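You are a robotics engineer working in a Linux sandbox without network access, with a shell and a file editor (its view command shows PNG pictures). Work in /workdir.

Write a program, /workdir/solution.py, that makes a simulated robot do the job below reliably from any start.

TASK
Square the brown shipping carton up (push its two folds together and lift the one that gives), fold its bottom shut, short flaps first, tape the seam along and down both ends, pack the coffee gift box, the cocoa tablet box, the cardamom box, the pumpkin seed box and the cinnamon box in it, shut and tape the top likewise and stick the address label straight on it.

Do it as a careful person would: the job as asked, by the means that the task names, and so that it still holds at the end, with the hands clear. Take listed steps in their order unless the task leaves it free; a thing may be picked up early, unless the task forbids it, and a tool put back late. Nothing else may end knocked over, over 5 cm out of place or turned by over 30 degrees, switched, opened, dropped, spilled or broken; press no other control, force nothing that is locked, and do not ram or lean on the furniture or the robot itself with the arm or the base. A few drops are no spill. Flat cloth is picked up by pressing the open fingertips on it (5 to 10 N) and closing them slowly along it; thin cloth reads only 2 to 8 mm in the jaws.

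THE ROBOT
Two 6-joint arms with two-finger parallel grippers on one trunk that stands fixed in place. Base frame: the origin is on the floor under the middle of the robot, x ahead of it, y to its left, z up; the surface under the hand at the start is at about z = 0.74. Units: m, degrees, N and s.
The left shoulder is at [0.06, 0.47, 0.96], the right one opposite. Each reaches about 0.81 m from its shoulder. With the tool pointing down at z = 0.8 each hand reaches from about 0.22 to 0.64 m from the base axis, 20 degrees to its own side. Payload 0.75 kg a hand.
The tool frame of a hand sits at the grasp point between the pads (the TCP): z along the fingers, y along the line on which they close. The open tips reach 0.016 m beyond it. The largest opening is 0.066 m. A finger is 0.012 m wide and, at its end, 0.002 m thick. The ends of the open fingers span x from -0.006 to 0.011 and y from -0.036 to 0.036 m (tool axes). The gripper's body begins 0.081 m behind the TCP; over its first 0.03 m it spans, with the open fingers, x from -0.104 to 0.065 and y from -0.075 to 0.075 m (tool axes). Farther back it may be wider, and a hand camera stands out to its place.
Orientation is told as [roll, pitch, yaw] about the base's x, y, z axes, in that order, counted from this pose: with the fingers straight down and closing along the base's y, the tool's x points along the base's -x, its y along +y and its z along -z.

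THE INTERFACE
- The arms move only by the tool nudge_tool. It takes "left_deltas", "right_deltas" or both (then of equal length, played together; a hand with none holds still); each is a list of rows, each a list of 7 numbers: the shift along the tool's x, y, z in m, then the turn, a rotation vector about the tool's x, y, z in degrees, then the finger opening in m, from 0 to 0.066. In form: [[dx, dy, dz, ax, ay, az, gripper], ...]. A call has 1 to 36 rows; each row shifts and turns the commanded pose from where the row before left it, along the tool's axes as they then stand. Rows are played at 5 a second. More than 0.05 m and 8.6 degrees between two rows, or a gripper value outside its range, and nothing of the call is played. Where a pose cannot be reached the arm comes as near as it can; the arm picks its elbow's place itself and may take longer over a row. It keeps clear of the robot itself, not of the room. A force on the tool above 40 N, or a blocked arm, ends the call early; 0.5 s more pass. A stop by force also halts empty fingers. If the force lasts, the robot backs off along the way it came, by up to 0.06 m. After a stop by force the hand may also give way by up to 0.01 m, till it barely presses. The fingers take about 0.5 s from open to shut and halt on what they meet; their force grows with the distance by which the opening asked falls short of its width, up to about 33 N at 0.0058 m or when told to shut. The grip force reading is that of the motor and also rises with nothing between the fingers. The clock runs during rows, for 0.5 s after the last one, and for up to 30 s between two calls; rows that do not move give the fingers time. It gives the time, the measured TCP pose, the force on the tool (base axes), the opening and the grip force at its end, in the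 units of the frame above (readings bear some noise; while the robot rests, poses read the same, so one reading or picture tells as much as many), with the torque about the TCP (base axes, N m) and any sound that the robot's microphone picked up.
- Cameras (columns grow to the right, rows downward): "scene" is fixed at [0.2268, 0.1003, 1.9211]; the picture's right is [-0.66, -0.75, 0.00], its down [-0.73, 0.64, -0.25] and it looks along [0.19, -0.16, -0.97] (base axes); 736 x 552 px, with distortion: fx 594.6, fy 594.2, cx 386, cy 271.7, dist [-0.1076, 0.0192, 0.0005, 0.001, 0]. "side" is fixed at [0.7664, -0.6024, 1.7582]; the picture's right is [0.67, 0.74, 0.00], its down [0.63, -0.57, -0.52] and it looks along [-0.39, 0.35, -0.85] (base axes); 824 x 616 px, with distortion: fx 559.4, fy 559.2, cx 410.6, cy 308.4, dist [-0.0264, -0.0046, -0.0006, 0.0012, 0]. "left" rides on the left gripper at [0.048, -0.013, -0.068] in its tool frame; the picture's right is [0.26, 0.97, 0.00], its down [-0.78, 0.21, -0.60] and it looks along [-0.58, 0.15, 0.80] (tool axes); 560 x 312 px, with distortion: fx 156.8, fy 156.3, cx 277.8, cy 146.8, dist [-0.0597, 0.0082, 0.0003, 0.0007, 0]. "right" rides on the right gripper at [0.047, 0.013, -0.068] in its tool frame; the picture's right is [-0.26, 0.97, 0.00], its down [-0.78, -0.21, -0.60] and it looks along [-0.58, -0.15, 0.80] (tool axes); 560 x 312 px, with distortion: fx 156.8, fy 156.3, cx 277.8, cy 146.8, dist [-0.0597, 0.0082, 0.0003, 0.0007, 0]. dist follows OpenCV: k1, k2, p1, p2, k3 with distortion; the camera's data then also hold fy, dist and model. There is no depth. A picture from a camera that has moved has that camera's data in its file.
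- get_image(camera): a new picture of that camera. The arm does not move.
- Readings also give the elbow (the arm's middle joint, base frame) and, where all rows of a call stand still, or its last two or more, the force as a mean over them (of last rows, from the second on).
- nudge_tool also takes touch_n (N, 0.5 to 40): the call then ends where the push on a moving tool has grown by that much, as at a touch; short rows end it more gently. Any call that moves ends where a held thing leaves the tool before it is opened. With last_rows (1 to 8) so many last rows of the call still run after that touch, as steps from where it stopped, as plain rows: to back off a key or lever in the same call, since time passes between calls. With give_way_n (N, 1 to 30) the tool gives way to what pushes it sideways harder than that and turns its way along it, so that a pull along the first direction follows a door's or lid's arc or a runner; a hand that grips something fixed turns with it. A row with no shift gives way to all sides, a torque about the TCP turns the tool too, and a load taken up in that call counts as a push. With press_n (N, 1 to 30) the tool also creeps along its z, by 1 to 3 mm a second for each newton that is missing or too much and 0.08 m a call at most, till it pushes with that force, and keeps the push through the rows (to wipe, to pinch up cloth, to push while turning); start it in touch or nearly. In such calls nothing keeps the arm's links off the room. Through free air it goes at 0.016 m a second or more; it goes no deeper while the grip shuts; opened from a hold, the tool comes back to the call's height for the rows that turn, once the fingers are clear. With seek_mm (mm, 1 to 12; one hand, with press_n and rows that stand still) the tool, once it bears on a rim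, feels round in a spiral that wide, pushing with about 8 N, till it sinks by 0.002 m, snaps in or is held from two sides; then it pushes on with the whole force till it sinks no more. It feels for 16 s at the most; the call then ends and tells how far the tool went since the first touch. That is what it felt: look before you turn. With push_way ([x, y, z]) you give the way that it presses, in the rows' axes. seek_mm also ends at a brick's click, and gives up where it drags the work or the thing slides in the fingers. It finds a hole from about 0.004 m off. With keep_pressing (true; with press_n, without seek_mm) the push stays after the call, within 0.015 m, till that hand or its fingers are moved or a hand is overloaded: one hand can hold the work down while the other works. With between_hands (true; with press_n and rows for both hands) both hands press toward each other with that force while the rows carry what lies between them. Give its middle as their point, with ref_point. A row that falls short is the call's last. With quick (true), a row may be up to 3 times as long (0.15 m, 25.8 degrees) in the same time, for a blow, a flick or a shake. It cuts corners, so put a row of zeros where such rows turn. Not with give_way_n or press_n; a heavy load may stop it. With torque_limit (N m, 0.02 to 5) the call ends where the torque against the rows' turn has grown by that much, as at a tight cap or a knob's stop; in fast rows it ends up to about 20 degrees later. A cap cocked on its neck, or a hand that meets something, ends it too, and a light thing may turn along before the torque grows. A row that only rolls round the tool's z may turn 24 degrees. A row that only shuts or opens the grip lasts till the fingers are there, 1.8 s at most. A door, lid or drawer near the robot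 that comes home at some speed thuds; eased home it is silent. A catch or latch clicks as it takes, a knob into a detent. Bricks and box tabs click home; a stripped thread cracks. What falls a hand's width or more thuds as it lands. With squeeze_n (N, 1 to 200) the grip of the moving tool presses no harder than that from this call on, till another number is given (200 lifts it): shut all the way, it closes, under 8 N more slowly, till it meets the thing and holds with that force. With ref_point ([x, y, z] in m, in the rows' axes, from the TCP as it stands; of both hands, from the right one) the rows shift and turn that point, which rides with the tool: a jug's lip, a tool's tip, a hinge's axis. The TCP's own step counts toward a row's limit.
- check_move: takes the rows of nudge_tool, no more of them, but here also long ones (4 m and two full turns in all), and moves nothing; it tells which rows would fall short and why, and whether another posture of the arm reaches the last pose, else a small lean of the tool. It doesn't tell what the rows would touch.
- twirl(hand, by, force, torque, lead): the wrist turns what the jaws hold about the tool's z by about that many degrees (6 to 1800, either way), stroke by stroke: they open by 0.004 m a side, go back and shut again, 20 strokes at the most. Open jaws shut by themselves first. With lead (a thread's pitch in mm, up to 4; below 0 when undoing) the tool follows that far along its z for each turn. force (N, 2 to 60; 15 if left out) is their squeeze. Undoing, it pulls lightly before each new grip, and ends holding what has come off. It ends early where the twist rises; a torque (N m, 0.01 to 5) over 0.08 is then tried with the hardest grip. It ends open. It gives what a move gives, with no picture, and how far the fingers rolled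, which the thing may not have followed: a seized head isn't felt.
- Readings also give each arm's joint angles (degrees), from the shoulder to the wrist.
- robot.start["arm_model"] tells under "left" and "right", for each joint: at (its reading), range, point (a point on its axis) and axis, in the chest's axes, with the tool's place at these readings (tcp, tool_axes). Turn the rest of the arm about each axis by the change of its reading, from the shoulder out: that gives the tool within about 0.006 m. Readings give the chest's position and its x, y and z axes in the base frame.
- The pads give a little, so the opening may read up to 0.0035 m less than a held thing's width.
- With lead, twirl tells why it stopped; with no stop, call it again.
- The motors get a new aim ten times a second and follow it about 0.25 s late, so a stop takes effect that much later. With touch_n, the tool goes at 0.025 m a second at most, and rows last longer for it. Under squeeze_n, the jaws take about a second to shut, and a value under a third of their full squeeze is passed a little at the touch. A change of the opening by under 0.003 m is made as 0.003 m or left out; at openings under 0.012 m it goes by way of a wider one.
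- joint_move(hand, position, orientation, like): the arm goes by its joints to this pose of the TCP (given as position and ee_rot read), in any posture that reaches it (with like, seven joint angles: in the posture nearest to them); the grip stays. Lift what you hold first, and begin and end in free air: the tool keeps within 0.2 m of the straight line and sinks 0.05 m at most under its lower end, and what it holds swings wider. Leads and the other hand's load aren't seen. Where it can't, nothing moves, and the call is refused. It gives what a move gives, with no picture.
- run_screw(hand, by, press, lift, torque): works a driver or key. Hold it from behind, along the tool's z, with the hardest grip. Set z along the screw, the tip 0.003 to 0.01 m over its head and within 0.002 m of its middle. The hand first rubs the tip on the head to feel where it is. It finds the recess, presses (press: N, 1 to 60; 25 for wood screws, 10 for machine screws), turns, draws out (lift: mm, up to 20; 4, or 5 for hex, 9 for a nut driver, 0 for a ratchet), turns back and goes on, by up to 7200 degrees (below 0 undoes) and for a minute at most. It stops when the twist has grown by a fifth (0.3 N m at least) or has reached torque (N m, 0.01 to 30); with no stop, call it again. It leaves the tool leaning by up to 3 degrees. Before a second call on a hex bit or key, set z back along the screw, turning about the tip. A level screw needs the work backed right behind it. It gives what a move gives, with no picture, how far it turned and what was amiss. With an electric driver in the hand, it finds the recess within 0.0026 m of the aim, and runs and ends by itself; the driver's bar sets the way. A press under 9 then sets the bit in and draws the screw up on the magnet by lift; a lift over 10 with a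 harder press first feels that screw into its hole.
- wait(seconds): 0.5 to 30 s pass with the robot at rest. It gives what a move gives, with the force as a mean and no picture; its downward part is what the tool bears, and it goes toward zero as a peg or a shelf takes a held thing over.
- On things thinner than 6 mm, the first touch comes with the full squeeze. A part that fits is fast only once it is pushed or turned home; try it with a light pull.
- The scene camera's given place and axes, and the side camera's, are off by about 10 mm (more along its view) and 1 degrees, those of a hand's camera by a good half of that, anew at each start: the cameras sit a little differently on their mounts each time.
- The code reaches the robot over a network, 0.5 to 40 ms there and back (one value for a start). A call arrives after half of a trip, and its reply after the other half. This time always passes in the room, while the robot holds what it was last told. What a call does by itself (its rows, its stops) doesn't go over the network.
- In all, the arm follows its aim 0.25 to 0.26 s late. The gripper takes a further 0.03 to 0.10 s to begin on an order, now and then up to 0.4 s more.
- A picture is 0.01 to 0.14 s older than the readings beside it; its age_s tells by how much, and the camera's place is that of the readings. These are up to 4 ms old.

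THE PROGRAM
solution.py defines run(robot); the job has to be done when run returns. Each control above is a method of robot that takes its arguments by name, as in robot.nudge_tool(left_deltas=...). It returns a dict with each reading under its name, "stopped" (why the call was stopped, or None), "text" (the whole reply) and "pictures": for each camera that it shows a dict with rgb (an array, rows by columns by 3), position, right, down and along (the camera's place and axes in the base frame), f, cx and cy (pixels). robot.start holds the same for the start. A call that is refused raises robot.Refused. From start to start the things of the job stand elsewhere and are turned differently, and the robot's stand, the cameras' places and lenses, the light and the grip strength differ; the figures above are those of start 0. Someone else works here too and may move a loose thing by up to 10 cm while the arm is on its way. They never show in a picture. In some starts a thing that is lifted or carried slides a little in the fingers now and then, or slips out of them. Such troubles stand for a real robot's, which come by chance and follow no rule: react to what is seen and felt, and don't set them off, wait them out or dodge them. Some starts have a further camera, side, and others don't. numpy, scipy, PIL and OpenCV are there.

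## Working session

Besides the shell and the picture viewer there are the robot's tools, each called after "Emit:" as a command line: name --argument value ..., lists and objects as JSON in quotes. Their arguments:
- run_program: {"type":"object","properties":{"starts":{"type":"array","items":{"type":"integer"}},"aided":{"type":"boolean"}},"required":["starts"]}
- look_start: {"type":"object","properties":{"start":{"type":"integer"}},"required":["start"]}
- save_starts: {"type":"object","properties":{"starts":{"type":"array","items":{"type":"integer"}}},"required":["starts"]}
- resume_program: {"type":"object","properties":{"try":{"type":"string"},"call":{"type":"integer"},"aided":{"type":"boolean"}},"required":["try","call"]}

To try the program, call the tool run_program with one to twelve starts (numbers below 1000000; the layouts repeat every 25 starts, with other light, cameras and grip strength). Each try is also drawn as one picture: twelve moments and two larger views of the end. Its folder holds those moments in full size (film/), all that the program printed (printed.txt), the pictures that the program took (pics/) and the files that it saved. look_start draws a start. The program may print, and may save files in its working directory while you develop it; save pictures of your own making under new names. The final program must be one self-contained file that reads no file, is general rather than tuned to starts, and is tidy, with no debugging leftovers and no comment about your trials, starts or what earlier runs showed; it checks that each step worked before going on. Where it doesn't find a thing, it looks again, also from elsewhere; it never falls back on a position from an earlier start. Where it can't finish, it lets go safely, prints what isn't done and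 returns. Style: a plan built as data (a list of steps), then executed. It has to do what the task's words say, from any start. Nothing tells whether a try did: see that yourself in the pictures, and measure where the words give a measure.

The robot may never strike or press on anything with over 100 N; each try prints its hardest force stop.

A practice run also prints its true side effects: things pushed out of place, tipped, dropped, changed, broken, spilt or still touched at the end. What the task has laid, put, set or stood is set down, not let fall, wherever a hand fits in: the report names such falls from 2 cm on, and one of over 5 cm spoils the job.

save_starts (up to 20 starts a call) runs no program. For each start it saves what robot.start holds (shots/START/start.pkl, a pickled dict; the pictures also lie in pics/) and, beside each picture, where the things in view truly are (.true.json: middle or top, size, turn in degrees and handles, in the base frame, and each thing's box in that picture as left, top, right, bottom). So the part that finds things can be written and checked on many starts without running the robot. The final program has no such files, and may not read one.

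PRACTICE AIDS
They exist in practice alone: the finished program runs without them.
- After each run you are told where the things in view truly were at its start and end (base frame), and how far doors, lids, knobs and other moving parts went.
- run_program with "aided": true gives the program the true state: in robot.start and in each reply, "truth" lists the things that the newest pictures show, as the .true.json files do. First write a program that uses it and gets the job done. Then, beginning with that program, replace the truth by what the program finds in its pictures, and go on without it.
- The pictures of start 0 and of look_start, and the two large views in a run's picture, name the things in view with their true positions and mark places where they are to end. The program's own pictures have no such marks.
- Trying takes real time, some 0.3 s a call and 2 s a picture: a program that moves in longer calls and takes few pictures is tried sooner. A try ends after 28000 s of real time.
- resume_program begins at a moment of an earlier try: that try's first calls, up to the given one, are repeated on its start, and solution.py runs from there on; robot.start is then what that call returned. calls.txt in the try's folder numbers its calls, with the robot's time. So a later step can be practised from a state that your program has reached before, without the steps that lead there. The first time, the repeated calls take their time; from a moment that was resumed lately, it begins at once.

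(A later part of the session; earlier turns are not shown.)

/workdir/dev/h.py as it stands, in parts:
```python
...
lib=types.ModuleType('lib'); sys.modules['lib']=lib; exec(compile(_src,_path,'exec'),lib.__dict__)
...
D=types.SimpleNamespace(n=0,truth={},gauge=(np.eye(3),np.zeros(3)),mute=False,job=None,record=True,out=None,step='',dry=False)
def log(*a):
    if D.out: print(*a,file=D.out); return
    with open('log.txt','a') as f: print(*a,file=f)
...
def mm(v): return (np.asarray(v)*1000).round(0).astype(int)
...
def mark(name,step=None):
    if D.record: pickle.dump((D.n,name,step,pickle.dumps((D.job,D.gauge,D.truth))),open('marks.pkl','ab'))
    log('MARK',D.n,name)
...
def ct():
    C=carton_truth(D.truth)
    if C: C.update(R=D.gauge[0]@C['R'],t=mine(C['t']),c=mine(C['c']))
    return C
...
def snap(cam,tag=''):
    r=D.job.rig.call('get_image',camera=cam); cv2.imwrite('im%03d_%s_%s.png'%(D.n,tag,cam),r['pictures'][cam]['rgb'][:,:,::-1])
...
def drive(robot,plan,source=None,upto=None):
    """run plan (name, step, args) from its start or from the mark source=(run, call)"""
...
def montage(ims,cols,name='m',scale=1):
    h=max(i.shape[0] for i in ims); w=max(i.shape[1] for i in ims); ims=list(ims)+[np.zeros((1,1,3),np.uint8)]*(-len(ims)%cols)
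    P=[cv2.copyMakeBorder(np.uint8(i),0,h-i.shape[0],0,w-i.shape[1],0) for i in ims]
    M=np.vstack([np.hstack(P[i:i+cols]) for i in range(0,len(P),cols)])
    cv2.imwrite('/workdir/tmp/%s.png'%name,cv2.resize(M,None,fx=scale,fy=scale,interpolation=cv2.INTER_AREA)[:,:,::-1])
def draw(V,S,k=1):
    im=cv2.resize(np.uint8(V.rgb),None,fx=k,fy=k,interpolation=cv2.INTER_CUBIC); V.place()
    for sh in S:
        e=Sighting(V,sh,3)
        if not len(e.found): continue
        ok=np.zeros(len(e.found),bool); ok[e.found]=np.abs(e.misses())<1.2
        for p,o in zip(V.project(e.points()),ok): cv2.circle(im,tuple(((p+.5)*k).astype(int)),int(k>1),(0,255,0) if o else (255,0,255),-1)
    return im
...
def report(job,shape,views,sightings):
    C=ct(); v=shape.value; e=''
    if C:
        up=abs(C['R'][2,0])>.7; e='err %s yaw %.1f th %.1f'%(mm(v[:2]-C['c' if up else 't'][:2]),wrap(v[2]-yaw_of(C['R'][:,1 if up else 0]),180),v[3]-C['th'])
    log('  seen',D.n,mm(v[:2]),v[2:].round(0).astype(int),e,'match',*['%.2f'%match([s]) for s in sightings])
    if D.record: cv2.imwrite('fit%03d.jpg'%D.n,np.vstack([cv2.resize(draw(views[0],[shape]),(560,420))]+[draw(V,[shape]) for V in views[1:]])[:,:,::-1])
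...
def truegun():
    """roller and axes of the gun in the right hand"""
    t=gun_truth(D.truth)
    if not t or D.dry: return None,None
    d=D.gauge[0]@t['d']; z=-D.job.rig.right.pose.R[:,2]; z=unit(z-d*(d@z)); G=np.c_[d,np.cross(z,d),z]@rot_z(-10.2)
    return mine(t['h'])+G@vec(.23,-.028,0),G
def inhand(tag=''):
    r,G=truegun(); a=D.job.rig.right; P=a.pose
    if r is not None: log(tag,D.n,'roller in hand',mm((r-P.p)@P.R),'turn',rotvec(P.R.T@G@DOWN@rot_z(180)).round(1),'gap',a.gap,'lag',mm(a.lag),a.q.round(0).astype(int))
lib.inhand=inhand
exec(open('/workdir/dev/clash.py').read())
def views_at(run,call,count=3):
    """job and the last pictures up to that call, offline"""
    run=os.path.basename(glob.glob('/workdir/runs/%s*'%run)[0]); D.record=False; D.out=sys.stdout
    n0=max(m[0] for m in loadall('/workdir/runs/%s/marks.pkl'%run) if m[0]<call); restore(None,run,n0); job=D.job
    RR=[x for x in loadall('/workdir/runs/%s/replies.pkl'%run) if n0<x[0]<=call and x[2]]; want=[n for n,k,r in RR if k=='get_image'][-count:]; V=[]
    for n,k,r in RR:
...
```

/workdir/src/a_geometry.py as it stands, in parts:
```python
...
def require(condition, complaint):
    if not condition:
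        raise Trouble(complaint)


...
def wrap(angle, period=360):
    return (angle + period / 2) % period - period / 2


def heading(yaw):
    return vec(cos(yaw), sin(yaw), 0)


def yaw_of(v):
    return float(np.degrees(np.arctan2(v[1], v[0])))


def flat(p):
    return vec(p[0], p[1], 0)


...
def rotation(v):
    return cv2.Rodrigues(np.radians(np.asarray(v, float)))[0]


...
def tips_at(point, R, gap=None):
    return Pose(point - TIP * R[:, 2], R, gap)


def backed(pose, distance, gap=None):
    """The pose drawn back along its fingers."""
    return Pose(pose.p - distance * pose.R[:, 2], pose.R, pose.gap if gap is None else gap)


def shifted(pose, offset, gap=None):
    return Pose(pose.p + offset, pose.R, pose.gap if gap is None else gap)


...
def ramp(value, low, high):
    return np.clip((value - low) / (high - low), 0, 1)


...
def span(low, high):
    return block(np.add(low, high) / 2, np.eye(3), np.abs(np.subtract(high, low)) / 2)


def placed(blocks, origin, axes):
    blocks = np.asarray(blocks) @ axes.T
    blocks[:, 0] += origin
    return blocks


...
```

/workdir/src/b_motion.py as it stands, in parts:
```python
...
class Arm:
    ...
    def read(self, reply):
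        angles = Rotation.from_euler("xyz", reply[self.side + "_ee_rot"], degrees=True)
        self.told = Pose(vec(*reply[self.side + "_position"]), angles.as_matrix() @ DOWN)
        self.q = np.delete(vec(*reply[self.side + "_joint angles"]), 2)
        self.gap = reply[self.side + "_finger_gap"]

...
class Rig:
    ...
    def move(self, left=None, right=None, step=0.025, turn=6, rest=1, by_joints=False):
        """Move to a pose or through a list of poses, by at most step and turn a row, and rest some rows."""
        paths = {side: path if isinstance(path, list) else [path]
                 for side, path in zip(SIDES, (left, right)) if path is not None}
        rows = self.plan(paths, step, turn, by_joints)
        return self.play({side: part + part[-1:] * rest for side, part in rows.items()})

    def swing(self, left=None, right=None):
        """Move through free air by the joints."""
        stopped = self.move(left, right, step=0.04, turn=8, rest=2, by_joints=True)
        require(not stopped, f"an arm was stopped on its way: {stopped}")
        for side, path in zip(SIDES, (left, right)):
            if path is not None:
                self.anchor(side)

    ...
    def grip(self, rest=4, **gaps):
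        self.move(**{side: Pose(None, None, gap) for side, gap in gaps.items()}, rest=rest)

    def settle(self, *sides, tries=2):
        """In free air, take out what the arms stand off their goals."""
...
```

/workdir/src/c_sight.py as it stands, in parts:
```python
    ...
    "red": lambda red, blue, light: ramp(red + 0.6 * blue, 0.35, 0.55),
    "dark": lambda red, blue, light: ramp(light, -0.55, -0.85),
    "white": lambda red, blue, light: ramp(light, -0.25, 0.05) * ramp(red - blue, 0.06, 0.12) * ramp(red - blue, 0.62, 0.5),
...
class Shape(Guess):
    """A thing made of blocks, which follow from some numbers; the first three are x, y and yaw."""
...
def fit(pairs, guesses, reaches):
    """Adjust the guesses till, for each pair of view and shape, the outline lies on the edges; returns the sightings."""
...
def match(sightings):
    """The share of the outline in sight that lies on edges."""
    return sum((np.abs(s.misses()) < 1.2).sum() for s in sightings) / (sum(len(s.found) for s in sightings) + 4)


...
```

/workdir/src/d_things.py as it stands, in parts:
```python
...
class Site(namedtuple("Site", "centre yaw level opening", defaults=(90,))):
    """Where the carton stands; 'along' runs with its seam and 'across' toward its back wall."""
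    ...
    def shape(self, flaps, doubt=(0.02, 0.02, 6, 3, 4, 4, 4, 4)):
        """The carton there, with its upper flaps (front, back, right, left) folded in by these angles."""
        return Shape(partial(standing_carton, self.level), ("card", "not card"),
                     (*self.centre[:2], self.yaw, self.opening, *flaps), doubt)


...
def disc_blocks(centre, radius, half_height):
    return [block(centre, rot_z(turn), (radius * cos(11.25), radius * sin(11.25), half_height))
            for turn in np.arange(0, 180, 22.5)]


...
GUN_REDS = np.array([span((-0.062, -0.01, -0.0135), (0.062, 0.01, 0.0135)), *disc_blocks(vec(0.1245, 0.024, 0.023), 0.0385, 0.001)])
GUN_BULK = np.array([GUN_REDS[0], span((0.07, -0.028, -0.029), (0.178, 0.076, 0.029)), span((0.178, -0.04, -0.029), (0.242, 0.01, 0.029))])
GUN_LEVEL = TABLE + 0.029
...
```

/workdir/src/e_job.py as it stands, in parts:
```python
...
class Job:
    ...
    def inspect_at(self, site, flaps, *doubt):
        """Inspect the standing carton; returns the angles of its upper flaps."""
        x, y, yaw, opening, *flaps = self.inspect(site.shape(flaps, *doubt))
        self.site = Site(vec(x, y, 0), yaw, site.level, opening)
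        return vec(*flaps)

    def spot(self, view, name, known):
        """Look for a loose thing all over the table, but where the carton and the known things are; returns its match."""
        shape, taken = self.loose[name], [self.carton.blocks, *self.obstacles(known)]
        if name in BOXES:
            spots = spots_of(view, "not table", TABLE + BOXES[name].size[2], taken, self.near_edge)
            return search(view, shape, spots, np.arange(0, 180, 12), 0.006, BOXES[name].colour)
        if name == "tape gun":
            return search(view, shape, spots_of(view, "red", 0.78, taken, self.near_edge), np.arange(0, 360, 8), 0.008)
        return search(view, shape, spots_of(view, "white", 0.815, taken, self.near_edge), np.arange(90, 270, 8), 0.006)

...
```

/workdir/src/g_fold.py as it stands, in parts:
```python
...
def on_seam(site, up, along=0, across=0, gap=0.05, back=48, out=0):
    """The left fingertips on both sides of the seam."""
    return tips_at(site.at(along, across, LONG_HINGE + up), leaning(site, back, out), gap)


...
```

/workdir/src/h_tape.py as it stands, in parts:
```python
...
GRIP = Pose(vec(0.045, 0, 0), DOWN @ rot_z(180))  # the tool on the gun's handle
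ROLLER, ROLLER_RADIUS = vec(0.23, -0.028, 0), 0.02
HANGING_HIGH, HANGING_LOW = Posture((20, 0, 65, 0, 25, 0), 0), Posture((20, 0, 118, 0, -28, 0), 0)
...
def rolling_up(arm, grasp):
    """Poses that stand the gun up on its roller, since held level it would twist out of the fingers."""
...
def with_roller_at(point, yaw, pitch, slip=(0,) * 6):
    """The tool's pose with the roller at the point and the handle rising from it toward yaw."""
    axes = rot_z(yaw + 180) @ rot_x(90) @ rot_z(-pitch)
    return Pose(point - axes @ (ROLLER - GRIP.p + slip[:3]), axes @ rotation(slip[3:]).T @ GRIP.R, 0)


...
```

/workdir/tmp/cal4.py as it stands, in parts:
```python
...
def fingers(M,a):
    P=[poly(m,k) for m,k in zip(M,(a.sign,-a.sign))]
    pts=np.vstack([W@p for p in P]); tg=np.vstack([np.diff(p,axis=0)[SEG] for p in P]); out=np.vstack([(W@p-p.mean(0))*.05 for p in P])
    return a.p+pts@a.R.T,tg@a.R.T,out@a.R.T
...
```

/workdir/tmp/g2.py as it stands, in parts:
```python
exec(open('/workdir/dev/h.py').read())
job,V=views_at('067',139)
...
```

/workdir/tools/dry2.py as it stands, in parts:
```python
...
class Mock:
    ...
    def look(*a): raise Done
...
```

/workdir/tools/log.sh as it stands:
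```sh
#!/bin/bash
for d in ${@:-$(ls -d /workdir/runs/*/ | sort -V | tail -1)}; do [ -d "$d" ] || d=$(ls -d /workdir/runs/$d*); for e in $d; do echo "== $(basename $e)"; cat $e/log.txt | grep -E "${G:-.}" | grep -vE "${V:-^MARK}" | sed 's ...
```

View /workdir/tmp/m.png

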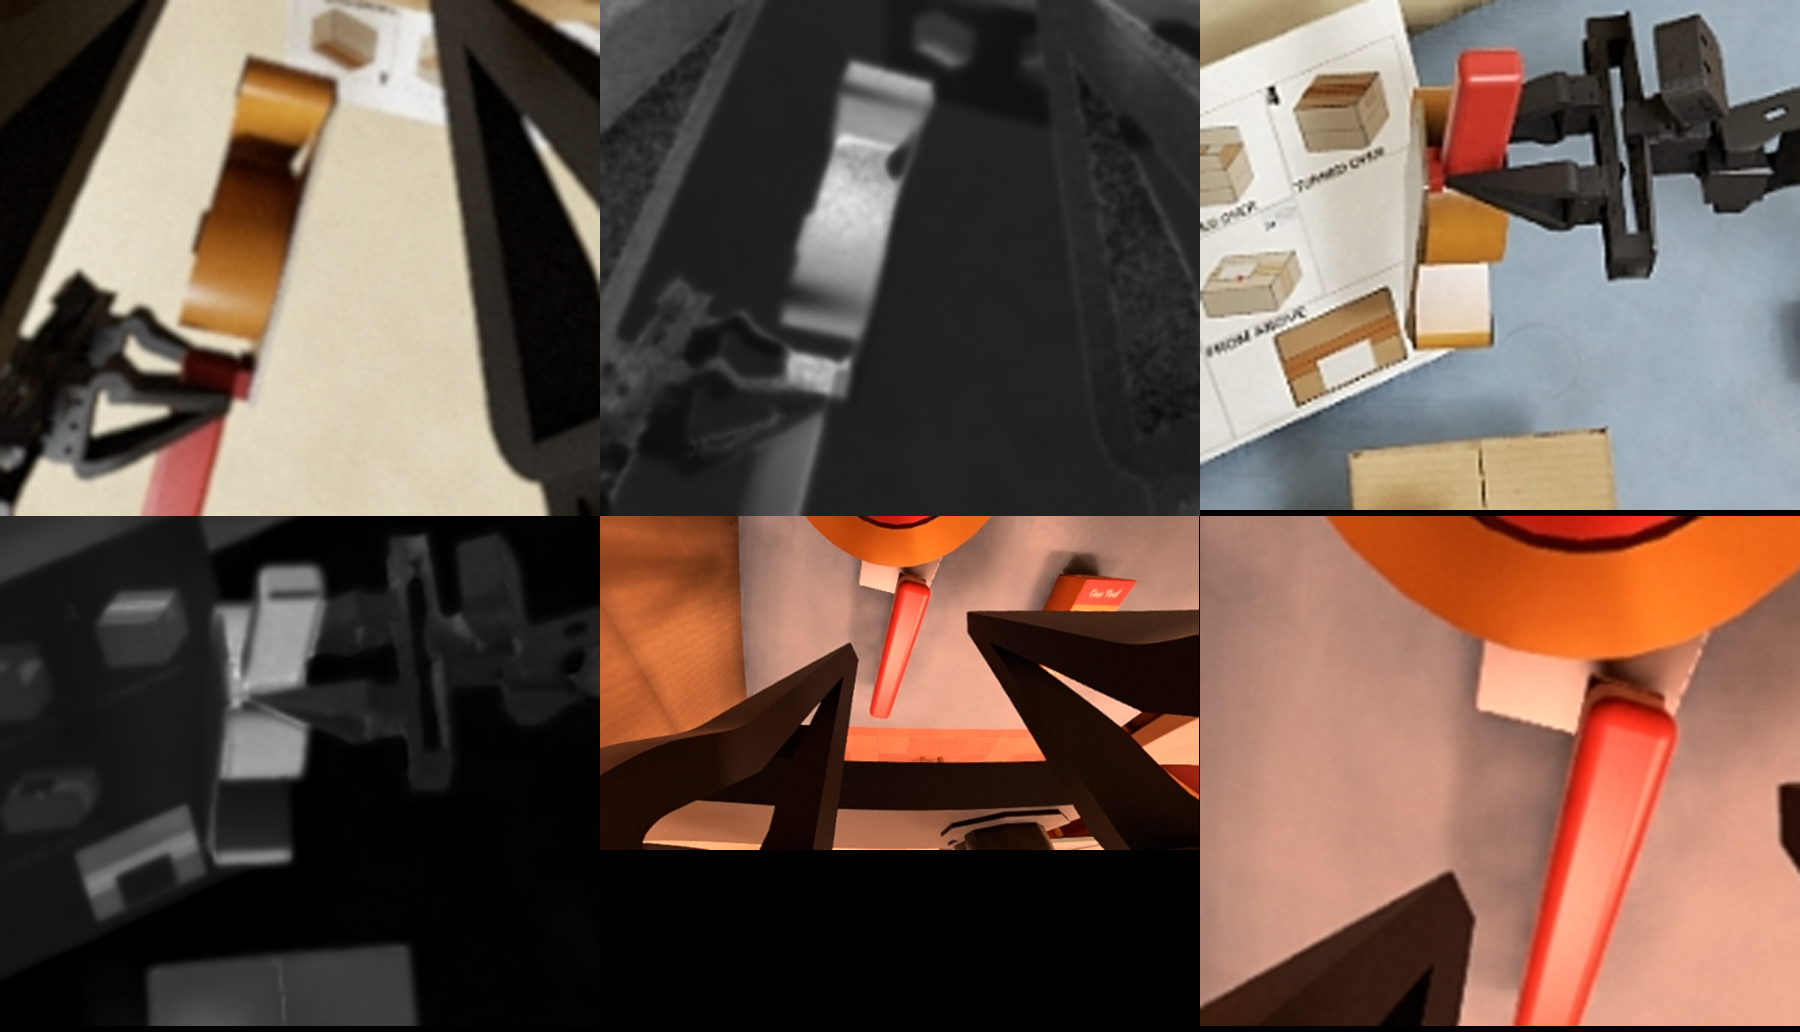

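```bash
cd /workdir && python - <<'E'
p='src/c_sight.py'; s=open(p).read()
s=s.replace('''    "dark": lambda''','''    "tape": lambda red, blue, light: ramp(red - blue, 0.85, 1.15),
    "dark": lambda''')
open(p,'w').write(s)
p='src/d_things.py'; s=open(p).read()
s=s.replace('''GUN_BULK =''','''GUN_TAPE = np.array([span((0.17, -0.044, -0.024), (0.246, -0.012, 0.024)), *disc_blocks(vec(0.1245, 0.024, 0), 0.054, 0.024)])
GUN_BULK =''')
open(p,'w').write(s)
E
cat > tmp/g1.py <<'E'
exec(open('/workdir/dev/h.py').read())
def held(tool,*slip):
    axes=tool.R@GRIP.R.T@rotation(slip[3:]); return placed(GUN_TAPE,tool.p+axes@(vec(*slip[:3])-GRIP.p),axes)
ims=[]
for call in (139,144):
    job,V=views_at('067',call); tool=job.rig.right.pose; inhand()
    for use in ([1],[0,1],[0,1,2]):
        sh=Shape(partial(held,tool),('tape','not tape'),(0,)*6,(.007,.003,.004,1,5,2))
        S=fit([(V[k],sh) for k in use],[sh],(24,12,5,3)); v=sh.value
        axes=tool.R@GRIP.R.T@rotation(v[3:]); r=tool.p+axes@(v[:3]-GRIP.p+ROLLER)
        print(use,mm(v[:3]),v[3:].round(1),'roller',mm((r-tool.p)@tool.R),[('%.2f'%match([s]),len(s.found)) for s in S])
        if use==[0,1]: ims+=[draw(V[1],[sh],3)[380:936,450:1050],draw(V[0],[sh],3)[90:646,850:1450]]
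    c=job.site.shape((90,)*4,(.02,.02,5,2,0,0,0,0)); S=fit([(V[0],c)],[c],(12,6,3)); report(job,c,V[:1],S)
montage(ims,4,scale=.75)
E
python tmp/g1.py
```

```text
 136 roller in hand [176  27  10] turn [-0.7 -4.1 -0.2] gap 0.0217 lag [ 0  1 -1] [ 21  28  67 -84 -44  76]
[1] [-5  0  6] [ 0.3  4.8 -0.8] roller [180  31  10] [('0.52', 265)]
[0, 1] [-6 -1  5] [0.6 4.4 0.9] roller [179  26   9] [('0.29', 66), ('0.51', 262)]
[0, 1, 2] [1 2 5] [0.7 4.5 0.9] roller [186  24  10] [('0.31', 67), ('0.50', 191), ('0.44', 12)]
  seen 136 [414 -32] [157  91  90  90  90  90] err [0 2] yaw 0.1 th -1.1 match 0.95
 136 roller in hand [177  25  10] turn [-0.7 -3.6 -0.6] gap 0.0217 lag [ -9   3 -90] [ 22  32  80 -70 -48  55]
[1] [ 2 -3  3] [ 0.   4.3 -1.1] roller [186  34  11] [('0.39', 85)]
[0, 1] [ 1  1 10] [1.7 7.  1.1] roller [186  23  14] [('0.33', 72), ('0.62', 206)]
[0, 1, 2] [ 1  4 10] [2.4 7.1 0.4] roller [186  23  14] [('0.26', 80), ('0.67', 287), ('0.17', 20)]
  seen 136 [414 -32] [157  91  90  90  90  90] err [0 2] yaw 0.1 th -1.2 match 0.96
```

View /workdir/tmp/m.png

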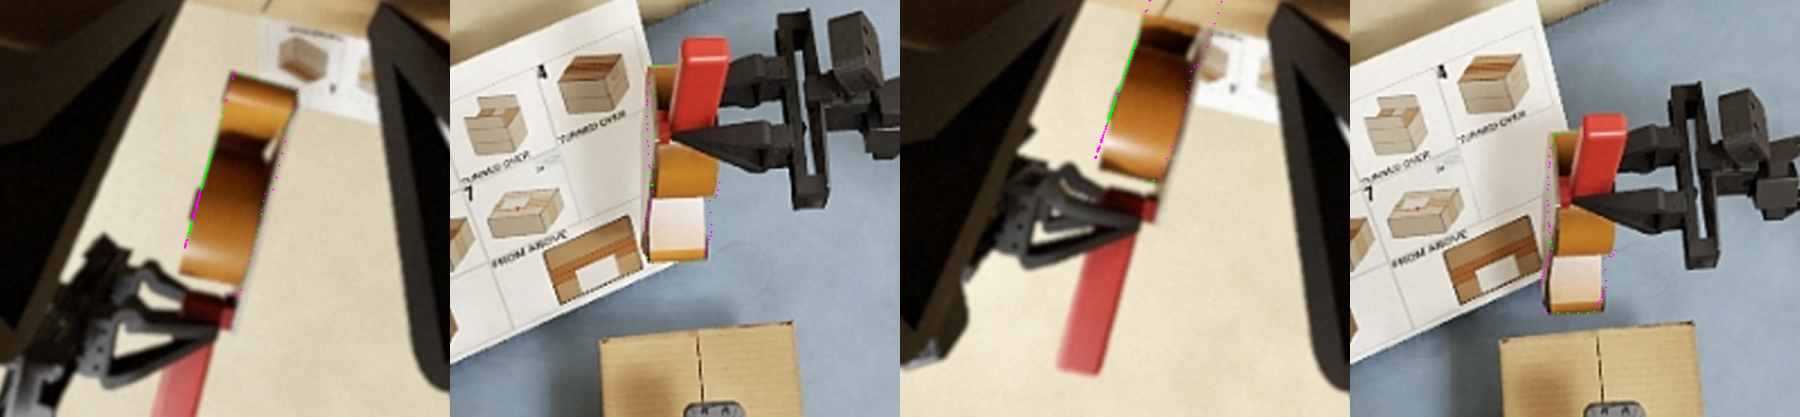

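```bash
cd /workdir && cat > tmp/g1.py <<'E'
exec(open('/workdir/dev/h.py').read())
def held(tool,*slip):
    w,r,e,h=slip[6:]
    B=np.array([span((0.17, -0.028-h, -w), (e, -0.012, w)), *disc_blocks(vec(0.1245, 0.024, 0), r, w)])
    axes=tool.R@GRIP.R.T@rotation(slip[3:6]); return placed(B,tool.p+axes@(vec(*slip[:3])-GRIP.p),axes)
for call in (139,):
    job,V=views_at('067',call); tool=job.rig.right.pose; inhand()
    for use in ([1],[0,1]):
        sh=Shape(partial(held,tool),('tape','not tape'),(0,)*6+(.023,.054,.246,.016),(.007,.003,.004,1,5,2,.002,.002,.002,.002))
        S=fit([(V[k],sh) for k in use],[sh],(24,12,5,3,3)); v=sh.value
        axes=tool.R@GRIP.R.T@rotation(v[3:6]); r=tool.p+axes@(v[:3]-GRIP.p+ROLLER)
        print(use,mm(v[:3]),v[3:].round(4),'roller',mm((r-tool.p)@tool.R),[('%.2f'%match([s]),len(s.found)) for s in S])
E
python tmp/g1.py
```

```text
 136 roller in hand [176  27  10] turn [-0.7 -4.1 -0.2] gap 0.0217 lag [ 0  1 -1] [ 21  28  67 -84 -44  76]
[1] [-5  0  7] [-0.1831  5.928   0.351   0.0252  0.0539  0.2454  0.0156] roller [180  27  12] [('0.54', 267)]
[0, 1] [-4  0  5] [0.2976 4.7828 0.3759 0.0247 0.053  0.2447 0.0155] roller [181  26  10] [('0.32', 70), ('0.52', 267)]
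```

```bash
cd /workdir && python - <<'E'
p='src/e_job.py'; s=open(p).read()
s=s.replace('''    def spot(self''','''    def glance(self, flaps=(90,) * 4):
        """Follow up from above where the standing carton has slid to; returns the view."""
        view, shape = self.eyes.look(), self.site.shape(flaps, (0.02, 0.02, 5, 1, 0, 0, 0, 0))
        sightings = fit([(view, shape)], [shape], (16, 8, 3))
        report(self, shape, [view], sightings)
        require(match(sightings) > 0.4, "the carton is not where it was")
        self.site, self.carton = Site(shape.centre, shape.yaw, self.site.level, shape.value[3]), shape
        return view

    def spot(self''')
open(p,'w').write(s)
p='dev/h.py'; s=open(p).read()
s=s.replace("lib.inhand=inhand",'''lib.inhand=inhand
def rolled(tag,want):
    r,G=truegun(); C=ct(); a=D.job.rig.right; site=D.job.site
    if r is None or not C: return
    t=heading(yaw_of(C['R'][:,1])); t=t*np.sign(t@site.along); M=np.array([t,np.cross(t,Z),Z]); x=-G[:,0]
    log(tag,D.n,'want',mm(want[:2]),want[2],'true',mm(M@(r-C['c'])),'al %.0f'%np.degrees(np.arctan2(x[2],x@t)),'ax',np.degrees(M@G[:,2])[[0,2]].round().astype(int),'lag',mm(M@a.lag),'slid',mm(M@(C['c']-site.centre))[:2],'%.1f'%wrap(yaw_of(t)-site.yaw),'fl',*['%.0f'%v for k,v in sorted(C['fl'].items()) if k[0] in 'fb' and v>20],'rips',D.job.rig.sounds.count('rip'))
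lib.rolled=rolled; D.mute=True''')
open(p,'w').write(s)
E
cat >> src/h_tape.py <<'E'


def held_gun(tool, *slip):
    axes = tool.R @ GRIP.R.T @ rotation(slip[3:])
    return placed(GUN_TAPE, tool.p + axes @ (slip[:3] - GRIP.p), axes)


def measure_slip(job):
    """Show the gun to the left hand's camera; returns how it is shifted and turned in the fingers."""
    rig, site = job.rig, job.site
    rig.move(right=with_roller_at(site.at(-0.18, 0, 0.1), site.yaw, 85), step=0.015)
    rig.settle("right")
    gun = Shape(partial(held_gun, rig.right.pose), ("tape", "not tape"), (0, 0, 0, 0, 3, 0), (0.007, 0.003, 0.004, 1, 5, 2))
    views = job.glance(), job.eyes.look("left")
    sightings = fit([(view, gun) for view in views], [gun], (24, 12, 5, 3))
    inhand('measured %s %s' % (mm((rotation(gun.value[3:]) @ (gun.value[:3] - GRIP.p + ROLLER)) @ GRIP.R), ['%.2f' % match([s]) for s in sightings]))
    require(match(sightings) > 0.2, "the tape gun does not hang as it should")
    return gun.value


def pressing(site, slip, along, up, pitch, push, weight):
    """The pose that holds the roller at a place by the seam, leaning on it with a push along the seam and a weight."""
    force, loose = vec(push, -weight), vec(-sin(pitch + 9), cos(pitch + 9))  # the handle gives this way in the fingers
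    bend = force @ loose / 280
    along, up = vec(along, up) + force / 500 + bend * loose
    return with_roller_at(site.at(along, 0, up), site.yaw, pitch - np.degrees(bend / 0.187), slip)


def beside_seam(site, up):
    return tips_at(site.at(0.02, 0.066, LONG_HINGE + up), aim(-Z - 0.75 * site.across - 0.7 * site.along, y=site.across), 0)


def tape_seam(job):
    """Roll the tape up the far end, along the seam and down the near end, and cut it."""
    rig, slip = job.rig, measure_slip(job)
    end, top = LENGTH / 2 + 0.022, LONG_HINGE + 0.022

    def roll(*stages):
        for stage in stages:
            rig.move(right=pressing(job.site, slip, *stage), step=0.004, turn=3, rest=0)
            rolled('', stage)

    rig.move(right=pressing(job.site, slip, -end - 0.025, 0.006, 85, 0, 0), step=0.012)
    rig.settle("right")
    del rig.sounds[:]
    roll((-end, 0.006, 84, 5, 0), (-end, top - 0.024, 82, 5, -2), (0.006 - end, top - 0.006, 80, 4.5, 3),
         (0.02 - end, top, 78, 3, 6), (-0.09, top, 76, 3, 6))
    require("rip" in rig.sounds, "the tape has not caught on the carton")
    site = job.site
    rig.move(left=on_seam(site, 0.04, 0.02), step=0.008)
    rig.move(left=[on_seam(site, 0.04, 0.02, 0.066, 0, 45, 30), beside_seam(site, 0.04)])
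    rig.move(left=beside_seam(site, -0.019), step=0.008)
    roll((-0.04, top, 66, 3, 6), (0.02, top, 52, 3, 5), (0.08, top, 38, 3, 5))
    job.glance()
    mark('far', 'x')
    roll((0.115, top, 30, 3, 5), (end - 0.01, top - 0.002, 28, 2, 4), (end + 0.004, top - 0.014, 28, 0, 3),
         (end, top - 0.029, 28, -3, 3), (end, 0.021, 28, -5, 3))
    for pitch in range(40, 75, 8):
        if "snap" not in rig.sounds:
            roll((end, 0.021, pitch, -5, 0))
    require("snap" in rig.sounds, "the tape has not been cut")
    rig.move(right=[pressing(job.site, slip, end + 0.045, up, 60, 0, 0) for up in (0.021, 0.12)], step=0.01)
    rig.move(left=backed(beside_seam(site, 0.02), 0.08))
E
cat > solution.py <<'E'
exec(open('/workdir/dev/h.py').read())
def t(job):
    rig,site=job.rig,job.site
    for c in ('scene','side','left'): snap(c,'a')
def run(robot):
    drive(robot,[('t',tape_seam),('u',t)],('067_start4',131))
E
grep MARK runs/067_start4/log.txt
```

```text
MARK 115 take
MARK 131 t
MARK 136 near
MARK 144 end
```

Emit:
resume_program --try "067_start4" --call 131 --aided true

```text
start 4: the program ran to its end; ended at 359 s after 33 calls; force stops 0; side effects: enc gun is still touched; picture: runs/068_start4/film.png
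truly, at the start (base frame, m): coffee gift box middle [0.336, 0.305, 0.76], turned -80.0 degrees; brown shipping carton inside top [0.326, 0.098, 0.828], turned -66.0 degrees; cocoa tablet box middle [0.325, 0.413, 0.758], turned -176.0 degrees; cardamom box middle [0.34, 0.523, 0.755], turned 69.0 degrees; pumpkin seed box middle [0.53, -0.422, 0.756], turned -112.0 degrees; cinnamon box middle [0.395, -0.424, 0.754], turned -87.0 degrees; address label middle [0.6, 0.354, 0.815], turned -110.0 degrees; brown shipping carton left top flap middle [0.435, 0.185, 0.749], turned to 0.0 degrees (shut 90.0, open 0.0); brown shipping carton left wall middle [0.353, 0.148, 0.749], turned to 2.0 degrees (shut 90.0, open 0.0); brown shipping carton front top flap middle [0.453, 0.154, 0.742], turned to 0.0 degrees (shut 90.0, open 0.0); brown shipping carton left bottom flap middle [0.271, 0.112, 0.749], turned to 0.0 degrees (shut 90.0, open 0.0); brown shipping carton back bottom flap middle [0.35, -0.077, 0.752], turned to 0.0 degrees (shut 90.0, open 0.0); brown shipping carton right bottom flap middle [0.367, -0.108, 0.745], turned to -0.0 degrees (shut 90.0, open 0.0); brown shipping carton front bottom flap middle [0.281, 0.078, 0.742], turned to 0.0 degrees (shut 90.0, open 0.0); brown shipping carton back wall middle [0.436, -0.039, 0.752], turned to 178.0 degrees (shut 90.0, open 0.0); label feeder middle [0.624, 0.345, 0.777], turned -110.0 degrees
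truly, at the end (base frame, m): brown shipping carton middle [0.361, -0.105, 0.876], turned -23.0 degrees; coffee gift box middle [0.336, 0.305, 0.76], turned -80.0 degrees; brown shipping carton inside top [0.396, -0.025, 0.921], turned -23.0 degrees; cocoa tablet box middle [0.325, 0.413, 0.758], turned -176.0 degrees; cardamom box middle [0.34, 0.523, 0.755], turned 69.0 degrees; pumpkin seed box middle [0.53, -0.422, 0.756], turned -112.0 degrees; cinnamon box middle [0.395, -0.424, 0.754], turned -87.0 degrees; address label middle [0.6, 0.354, 0.815], turned -110.0 degrees; red tape gun middle [0.196, 0.063, 1.129], turned -29.0 degrees; brown shipping carton back bottom flap middle [0.414, 0.014, 0.927], turned to 90.4 degrees (shut 90.0, open 0.0); brown shipping carton back wall middle [0.431, 0.054, 0.876], turned to 90.4 degrees (shut 90.0, open 0.0); brown shipping carton left bottom flap middle [0.324, 0.006, 0.922], turned to 92.1 degrees (shut 90.0, open 0.0); brown shipping carton front bottom flap middle [0.378, -0.065, 0.927], turned to 90.3 degrees (shut 90.0, open 0.0); brown shipping carton right bottom flap middle [0.468, -0.057, 0.922], turned to 92.2 degrees (shut 90.0, open 0.0); brown shipping carton left wall middle [0.284, 0.023, 0.876], turned to 89.6 degrees (shut 90.0, open 0.0); brown shipping carton back top flap middle [0.431, 0.053, 0.783], turned to 1.4 degrees (shut 90.0, open 0.0)
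truly, parts that move: brown shipping carton left top flap turns from 90 (shut) to 0 (open) degrees: 0 at the start, -1.3 to 0 on the way, -1.3 at the end; brown shipping carton left wall turns from 90 (shut) to 0 (open) degrees: 2 at the start, 2 to 92.1 on the way, 89.6 at the end; brown shipping carton front top flap turns from 90 (shut) to 0 (open) degrees: 0 at the start, 0 to 3.9 on the way, 3.6 at the end; brown shipping carton left bottom flap turns from 90 (shut) to 0 (open) degrees: 0 at the start, 0 to 92.1 on the way, 92.1 at the end; brown shipping carton back bottom flap turns from 90 (shut) to 0 (open) degrees: 0 at the start, 0 to 90.4 on the way, 90.4 at the end; brown shipping carton right bottom flap turns from 90 (shut) to 0 (open) degrees: -0 at the start, -0 to 92.3 on the way, 92.2 at the end; brown shipping carton front bottom flap turns from 90 (shut) to 0 (open) degrees: 0 at the start, 0 to 90.4 on the way, 90.3 at the end; brown shipping carton back wall turns from 90 (shut) to 0 (open) degrees: 178 at the start, 87.9 to 178 on the way, 90.4 at the end
```

```bash
cd /workdir && tools/log.sh
```

```text
== 068_start4
 seen 135 [415 -32] [157 90 90 90 90 90] err [0 1] yaw 0.0 th -2.5 match 0.91
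measured [179 26 -7] ['0.58', '0.50'] 136 roller in hand [175 24 -7] turn [0.3 1.7 -1.1] gap 0.0217 lag [1 0 2] [21 28 67 -84 -44 76]
 140 want [-142 6] 84 true [-141 -1 -1] al 84 ax [2 1] lag [-10 -3 -9] slid [-1 -1] -0.0 fl 90 90 rips 0
 141 want [-142 49] 82 true [-144 0 40] al 81 ax [2 0] lag [-9 -3 -14] slid [0 -1] -0.1 fl 90 90 rips 2
 142 want [-136 67] 80 true [-140 2 51] al 79 ax [2 0] lag [-10 -2 -12] slid [0 -1] -0.0 fl 90 90 rips 2
 143 want [-122 73] 78 true [-140 1 53] al 74 ax [2 -1] lag [-10 -1 -11] slid [0 -1] -0.0 fl 90 90 rips 2
 144 want [-90 73] 76 true [-134 6 66] al 64 ax [1 -3] lag [-12 -2 -2] slid [0 -1] 0.0 fl 90 90 rips 3
 148 want [-40 73] 66 true [-41 1 71] al 70 ax [2 -1] lag [0 1 11] slid [18 1] 0.1 fl 90 90 rips 5
 149 want [20 73] 52 true [17 2 72] al 56 ax [2 -2] lag [-1 0 13] slid [18 1] 0.1 fl 90 90 rips 7
 150 want [80 73] 38 true [68 0 73] al 39 ax [2 -2] lag [-1 1 11] slid [18 1] 0.1 fl 90 90 rips 10
 seen 151 [398 -23] [157 90 90 90 90 90] err [-1 2] yaw 0.0 th -0.1 match 0.85
 152 want [115 73] 30 true [138 -1 50] al 38 ax [3 -1] lag [1 3 4] slid [-2 -1] 0.0 fl 90 90 rips 12
 153 want [132 71] 28 true [148 -5 46] al 35 ax [3 0] lag [-2 2 -2] slid [-2 -1] 0.0 fl 90 90 rips 12
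 154 want [146 59] 28 true [154 -4 42] al 33 ax [3 0] lag [-2 2 -1] slid [-2 -1] 0.0 fl 90 90 rips 12
 155 want [142 44] 28 true [140 -1 34] al 31 ax [3 0] lag [-2 3 1] slid [-2 -1] 0.0 fl 90 90 rips 12
 156 want [142 21] 28 true [137 -2 17] al 30 ax [3 0] lag [2 3 4] slid [-2 -1] 0.0 fl 90 90 rips 12
 157 want [142 21] 40 true [137 -2 12] al 40 ax [2 1] lag [4 3 -9] slid [-2 -1] 0.1 fl 90 90 rips 12
 158 want [142 21] 48 true [136 -2 14] al 48 ax [2 1] lag [5 4 -9] slid [-2 -1] 0.1 fl 90 90 rips 12
SND 159 snap
 159 want [142 21] 56 true [138 0 15] al 56 ax [2 1] lag [6 4 -7] slid [-2 -1] 0.1 fl 90 90 rips 12
done 1s 161 th=90 c [399 -24 876] yaw=157.0 bb=90 fb=90 lb=92 rb=92 lag [1 1 -4] [1 4 -7]
done 0s 164 th=90 c [399 -24 876] yaw=157.0 bb=90 fb=90 lb=92 rb=92 lag [1 1 -4] [1 4 -7]
```

```bash
cd /workdir && python - <<'E'
import cv2,glob,numpy as np
F=sorted(glob.glob('runs/068_start4/im*png')); I=[cv2.imread(f) for f in F]
up=lambda i,k:cv2.resize(i,None,fx=k,fy=k,interpolation=cv2.INTER_CUBIC)
cv2.imwrite('tmp/m.png',np.hstack([up(I[0][130:380,280:520],2.4),up(I[1][180:430,280:520],2.4),cv2.resize(I[2],(1077,600))[:,200:900]]))
E
```

```text
(no output)
```

View /workdir/tmp/m.png

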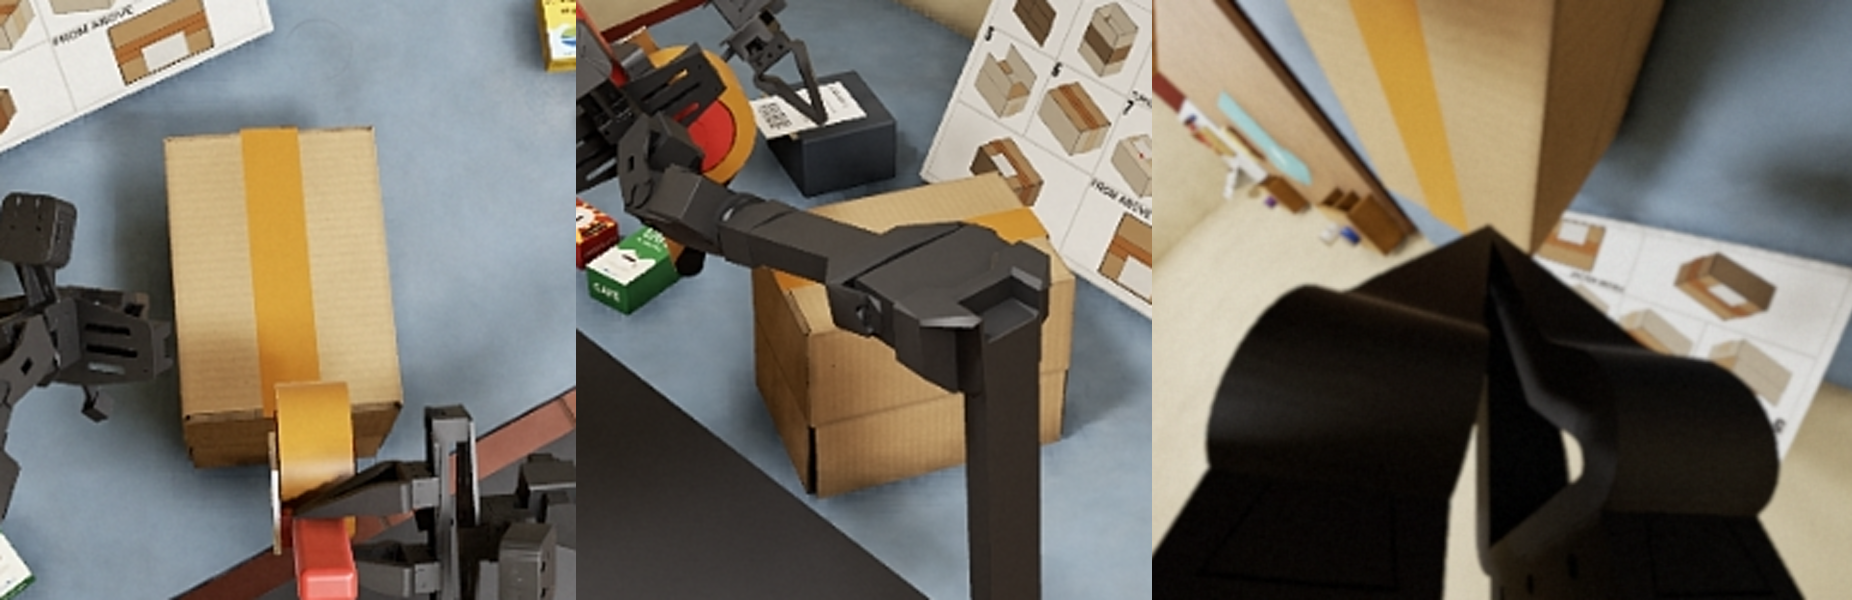

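```bash
cd /workdir && python - <<'E'
p='src/h_tape.py'; s=open(p).read()
old=s[s.index("    roll((-end, 0.006, 84"):s.index('    require("rip"')]
s=s.replace(old,'''    roll((-end, 0.01, 84, 5, 0), (-end, top - 0.024, 82, 5, -6), (0.005 - end, top - 0.007, 80, 4, -5),
         (0.018 - end, top, 78, 2.5, -1), (-0.1, top, 76, 2, 5), (-0.085, top, 76, 2, 6))
''')
old=s[s.index("    roll((-0.04, top, 66"):s.index('    for pitch in range(40')]
s=s.replace(old,'''    roll((-0.04, top, 66, 3, 6), (0.02, top, 52, 2.5, 5), (0.07, top, 40, 2, 5))
    job.glance()
    mark('far', 'x')
    roll((0.105, top, 32, 1, 5), (0.12, top, 30, 0, 4.5), (end - 0.009, top - 0.005, 30, -2, 3.5),
         (end - 0.001, top - 0.016, 30, -4, 2), (end, top - 0.03, 30, -5.5, 2), (end, 0.018, 30, -5.5, 2))
''')
s=s.replace("roll((end, 0.021, pitch, -5, 0))","roll((end, 0.018, pitch, -5, -1))").replace("for up in (0.021, 0.12)","for up in (0.018, 0.13)")
s+='''

def put_gun_back(job):
    rig, arm, site = job.rig, job.rig.right, job.site
    rig.swing(left=PARKED)
    rig.move(right=with_roller_at(flat(site.at(-0.03, -0.12, 0)) + 1.01 * Z, site.yaw, 80), step=0.02, turn=5)
    rig.move(right=[HANGING_LOW, HANGING_HIGH], step=0.02, turn=5, by_joints=True)
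    rising = rolling_up(arm, job.gun_pose)
    rig.move(right=[with_roller_at(vec(0.48, -0.4, 1), 165, 75), shifted(rising[-1], 0.07 * Z)], step=0.02, turn=5)
    rig.settle("right")
    inhand('over')
    rig.move(right=rising[::-1] + [shifted(job.gun_pose, 0.002 * Z, 0)], step=0.012, turn=4)
    inhand('laid')
    rig.grip(right=0.055)
    rig.move(right=backed(arm.goal, 0.12), step=0.015)
    job.gun_pose = None
    arm.trim[:] = 0
'''
open(p,'w').write(s)
E
cat > solution.py <<'E'
exec(open('/workdir/dev/h.py').read())
def t(job):
    rig,site=job.rig,job.site
    job.inspect_at(site,(90,)*4)
    mark('taped','flip')
    log(D.truth['red tape gun']['handles'],D.truth['red tape gun']['yaw'],job.loose['tape gun'].value)
    rig.swing(left=tips_at(site.at(.22,0,.05),aim(-Z-.2*site.along,x=site.along),OPEN)); snap('left','near'); rig.swing(left=PARKED)
    snap('side','a')
def run(robot):
    drive(robot,[('t',tape_seam),('back',put_gun_back),('u',t)],('067_start4',131))
E
```

```text
(no output)
```

Emit:
resume_program --try "067_start4" --call 131 --aided true

```text
start 4: the program ran to its end; ended at 409 s after 48 calls; force stops 0; side effects: none; picture: runs/069_start4/film.png
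truly, at the start (base frame, m): coffee gift box middle [0.336, 0.305, 0.76], turned -80.0 degrees; brown shipping carton inside top [0.326, 0.098, 0.828], turned -66.0 degrees; cocoa tablet box middle [0.325, 0.413, 0.758], turned -176.0 degrees; cardamom box middle [0.34, 0.523, 0.755], turned 69.0 degrees; pumpkin seed box middle [0.53, -0.422, 0.756], turned -112.0 degrees; cinnamon box middle [0.395, -0.424, 0.754], turned -87.0 degrees; address label middle [0.6, 0.354, 0.815], turned -110.0 degrees; brown shipping carton left top flap middle [0.435, 0.185, 0.749], turned to 0.0 degrees (shut 90.0, open 0.0); brown shipping carton left wall middle [0.353, 0.148, 0.749], turned to 2.0 degrees (shut 90.0, open 0.0); brown shipping carton front top flap middle [0.453, 0.154, 0.742], turned to 0.0 degrees (shut 90.0, open 0.0); brown shipping carton left bottom flap middle [0.271, 0.112, 0.749], turned to 0.0 degrees (shut 90.0, open 0.0); brown shipping carton back bottom flap middle [0.35, -0.077, 0.752], turned to 0.0 degrees (shut 90.0, open 0.0); brown shipping carton right bottom flap middle [0.367, -0.108, 0.745], turned to -0.0 degrees (shut 90.0, open 0.0); brown shipping carton front bottom flap middle [0.281, 0.078, 0.742], turned to 0.0 degrees (shut 90.0, open 0.0); brown shipping carton back wall middle [0.436, -0.039, 0.752], turned to 178.0 degrees (shut 90.0, open 0.0); label feeder middle [0.624, 0.345, 0.777], turned -110.0 degrees
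truly, at the end (base frame, m): brown shipping carton middle [0.38, -0.114, 0.876], turned -24.0 degrees; coffee gift box middle [0.336, 0.305, 0.76], turned -80.0 degrees; brown shipping carton inside top [0.415, -0.035, 0.921], turned -24.0 degrees; cocoa tablet box middle [0.325, 0.413, 0.758], turned -176.0 degrees; cardamom box middle [0.34, 0.523, 0.755], turned 69.0 degrees; pumpkin seed box middle [0.53, -0.422, 0.756], turned -112.0 degrees; cinnamon box middle [0.395, -0.424, 0.754], turned -87.0 degrees; address label middle [0.6, 0.354, 0.815], turned -110.0 degrees; brown shipping carton front bottom flap middle [0.398, -0.075, 0.927], turned to 90.3 degrees (shut 90.0, open 0.0); brown shipping carton right bottom flap middle [0.484, -0.066, 0.922], turned to 92.2 degrees (shut 90.0, open 0.0); red tape gun middle [0.446, -0.242, 0.769], turned 18.0 degrees; brown shipping carton left bottom flap middle [0.341, -0.001, 0.922], turned to 92.0 degrees (shut 90.0, open 0.0); brown shipping carton front top flap middle [0.381, -0.113, 0.783], turned to 1.9 degrees (shut 90.0, open 0.0); brown shipping carton back bottom flap middle [0.427, 0.008, 0.927], turned to 90.3 degrees (shut 90.0, open 0.0); brown shipping carton right wall middle [0.524, -0.082, 0.876], turned to 92.0 degrees (shut 90.0, open 0.0); brown shipping carton left wall middle [0.301, 0.015, 0.876], turned to 92.0 degrees (shut 90.0, open 0.0)
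truly, parts that move: brown shipping carton left top flap turns from 90 (shut) to 0 (open) degrees: 0 at the start, -1.1 to 0 on the way, -1.1 at the end; brown shipping carton left wall turns from 90 (shut) to 0 (open) degrees: 2 at the start, 2 to 92.1 on the way, 92 at the end; brown shipping carton front top flap turns from 90 (shut) to 0 (open) degrees: 0 at the start, 0 to 1.9 on the way, 1.9 at the end; brown shipping carton left bottom flap turns from 90 (shut) to 0 (open) degrees: 0 at the start, 0 to 92.1 on the way, 92 at the end; brown shipping carton back bottom flap turns from 90 (shut) to 0 (open) degrees: 0 at the start, 0 to 90.3 on the way, 90.3 at the end; brown shipping carton right bottom flap turns from 90 (shut) to 0 (open) degrees: -0 at the start, -0 to 92.3 on the way, 92.2 at the end; brown shipping carton front bottom flap turns from 90 (shut) to 0 (open) degrees: 0 at the start, 0 to 90.3 on the way, 90.3 at the end; brown shipping carton back wall turns from 90 (shut) to 0 (open) degrees: 178 at the start, 87.9 to 178 on the way, 88 at the end
```

```bash
cd /workdir && V=xx tools/log.sh
```

```text
== 069_start4
MARK 131 t
 seen 134 [415 -32] [157 90 90 90 90 90] err [0 1] yaw 0.0 th -2.5 match 0.91
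measured [179 26 -7] ['0.58', '0.52'] 135 roller in hand [174 27 -8] turn [0.4 2.1 -0.2] gap 0.0217 lag [0 0 1] [21 28 67 -84 -44 76]
 139 want [-142 10] 84 true [-141 -1 6] al 84 ax [2 0] lag [-9 -3 -6] slid [0 -1] -0.0 fl 90 90 rips 1
 140 want [-142 49] 82 true [-142 -2 52] al 82 ax [2 1] lag [-9 -4 -10] slid [0 -1] -0.1 fl 90 90 rips 3
 141 want [-137 66] 80 true [-118 4 70] al 84 ax [1 0] lag [-1 1 -8] slid [0 -1] -0.1 fl 90 90 rips 3
 142 want [-124 73] 78 true [-111 5 70] al 81 ax [0 -1] lag [-1 1 -6] slid [0 -1] -0.1 fl 90 90 rips 3
 143 want [-100 73] 76 true [-91 5 70] al 78 ax [1 -2] lag [-1 -2 7] slid [0 -1] -0.1 fl 90 90 rips 4
 144 want [-85 73] 76 true [-75 7 70] al 78 ax [1 -2] lag [0 -2 9] slid [0 -1] -0.1 fl 90 90 rips 4
 148 want [-40 73] 66 true [-23 7 72] al 70 ax [1 -2] lag [0 -2 13] slid [0 -1] -0.1 fl 90 90 rips 7
 149 want [20 73] 52 true [29 7 73] al 54 ax [1 -3] lag [-1 -3 13] slid [0 -1] -0.0 fl 90 90 rips 9
 150 want [70 73] 40 true [76 3 72] al 42 ax [1 -3] lag [-2 -2 13] slid [0 -1] -0.0 fl 90 90 rips 11
 seen 151 [414 -33] [157 91 90 90 90 90] err [-1 1] yaw 0.5 th -1.1 match 0.77
MARK 151 far
 152 want [105 73] 32 true [105 -1 73] al 33 ax [1 -2] lag [-3 -3 12] slid [-1 -1] -0.5 fl 90 90 rips 13
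 153 want [120 73] 30 true [119 -2 72] al 31 ax [1 -2] lag [-2 -3 10] slid [-1 -1] -0.5 fl 90 90 rips 13
 154 want [133 68] 30 true [131 0 66] al 31 ax [0 -2] lag [1 -2 7] slid [-1 -1] -0.5 fl 90 90 rips 13
 155 want [141 57] 30 true [134 0 62] al 30 ax [0 -2] lag [2 -2 8] slid [-1 -1] -0.5 fl 90 90 rips 13
 156 want [142 43] 30 true [138 -1 44] al 31 ax [0 -1] lag [6 -3 7] slid [-1 -1] -0.5 fl 90 90 rips 14
 157 want [142 18] 30 true [139 0 18] al 31 ax [0 -1] lag [6 -2 6] slid [-1 -1] -0.4 fl 90 90 rips 16
 158 want [142 18] 40 true [138 0 14] al 41 ax [0 0] lag [7 -1 -5] slid [-1 -1] -0.4 fl 90 90 rips 16
 159 want [142 18] 48 true [136 0 16] al 48 ax [0 0] lag [5 0 -4] slid [-1 -1] -0.4 fl 90 90 rips 16
SND 160 snap
 160 want [142 18] 56 true [139 0 17] al 57 ax [0 -1] lag [6 -1 -2] slid [-1 -1] -0.4 fl 90 90 rips 16
done 1s 162 th=92 c [415 -32 876] yaw=156.8 bb=90 fb=90 lb=92 rb=92 lag [1 1 -4] [0 0 -6]
MARK 162 back
over 167 roller in hand [180 26 -5] turn [0.1 0.8 -0.1] gap 0.0217 lag [0 0 0] [-6 34 93 75 111 -161]
laid 169 roller in hand [184 28 -6] turn [0.2 0.9 -0.3] gap 0.0217 lag [-1 1 -4] [29 31 107 0 45 -170]
done 0s 171 th=92 c [416 -32 876] yaw=156.8 bb=90 fb=90 lb=92 rb=92 lag [-2 -1 0] [0 3 -1]
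MARK 171 u
 seen 175 [414 -30] [157 92 89 87 90 90] err [-2 2] yaw 0.4 th -0.0 match 0.86 0.89 0.78
MARK 175 taped
[[0.363, -0.288, 0.769]] 18.0 [0.368 -0.2625 348.7764]
done 1s 179 th=92 c [416 -32 876] yaw=156.8 bb=90 fb=90 lb=92 rb=92 lag [1 1 1] [-3 0 0]
MARK 179 end
```

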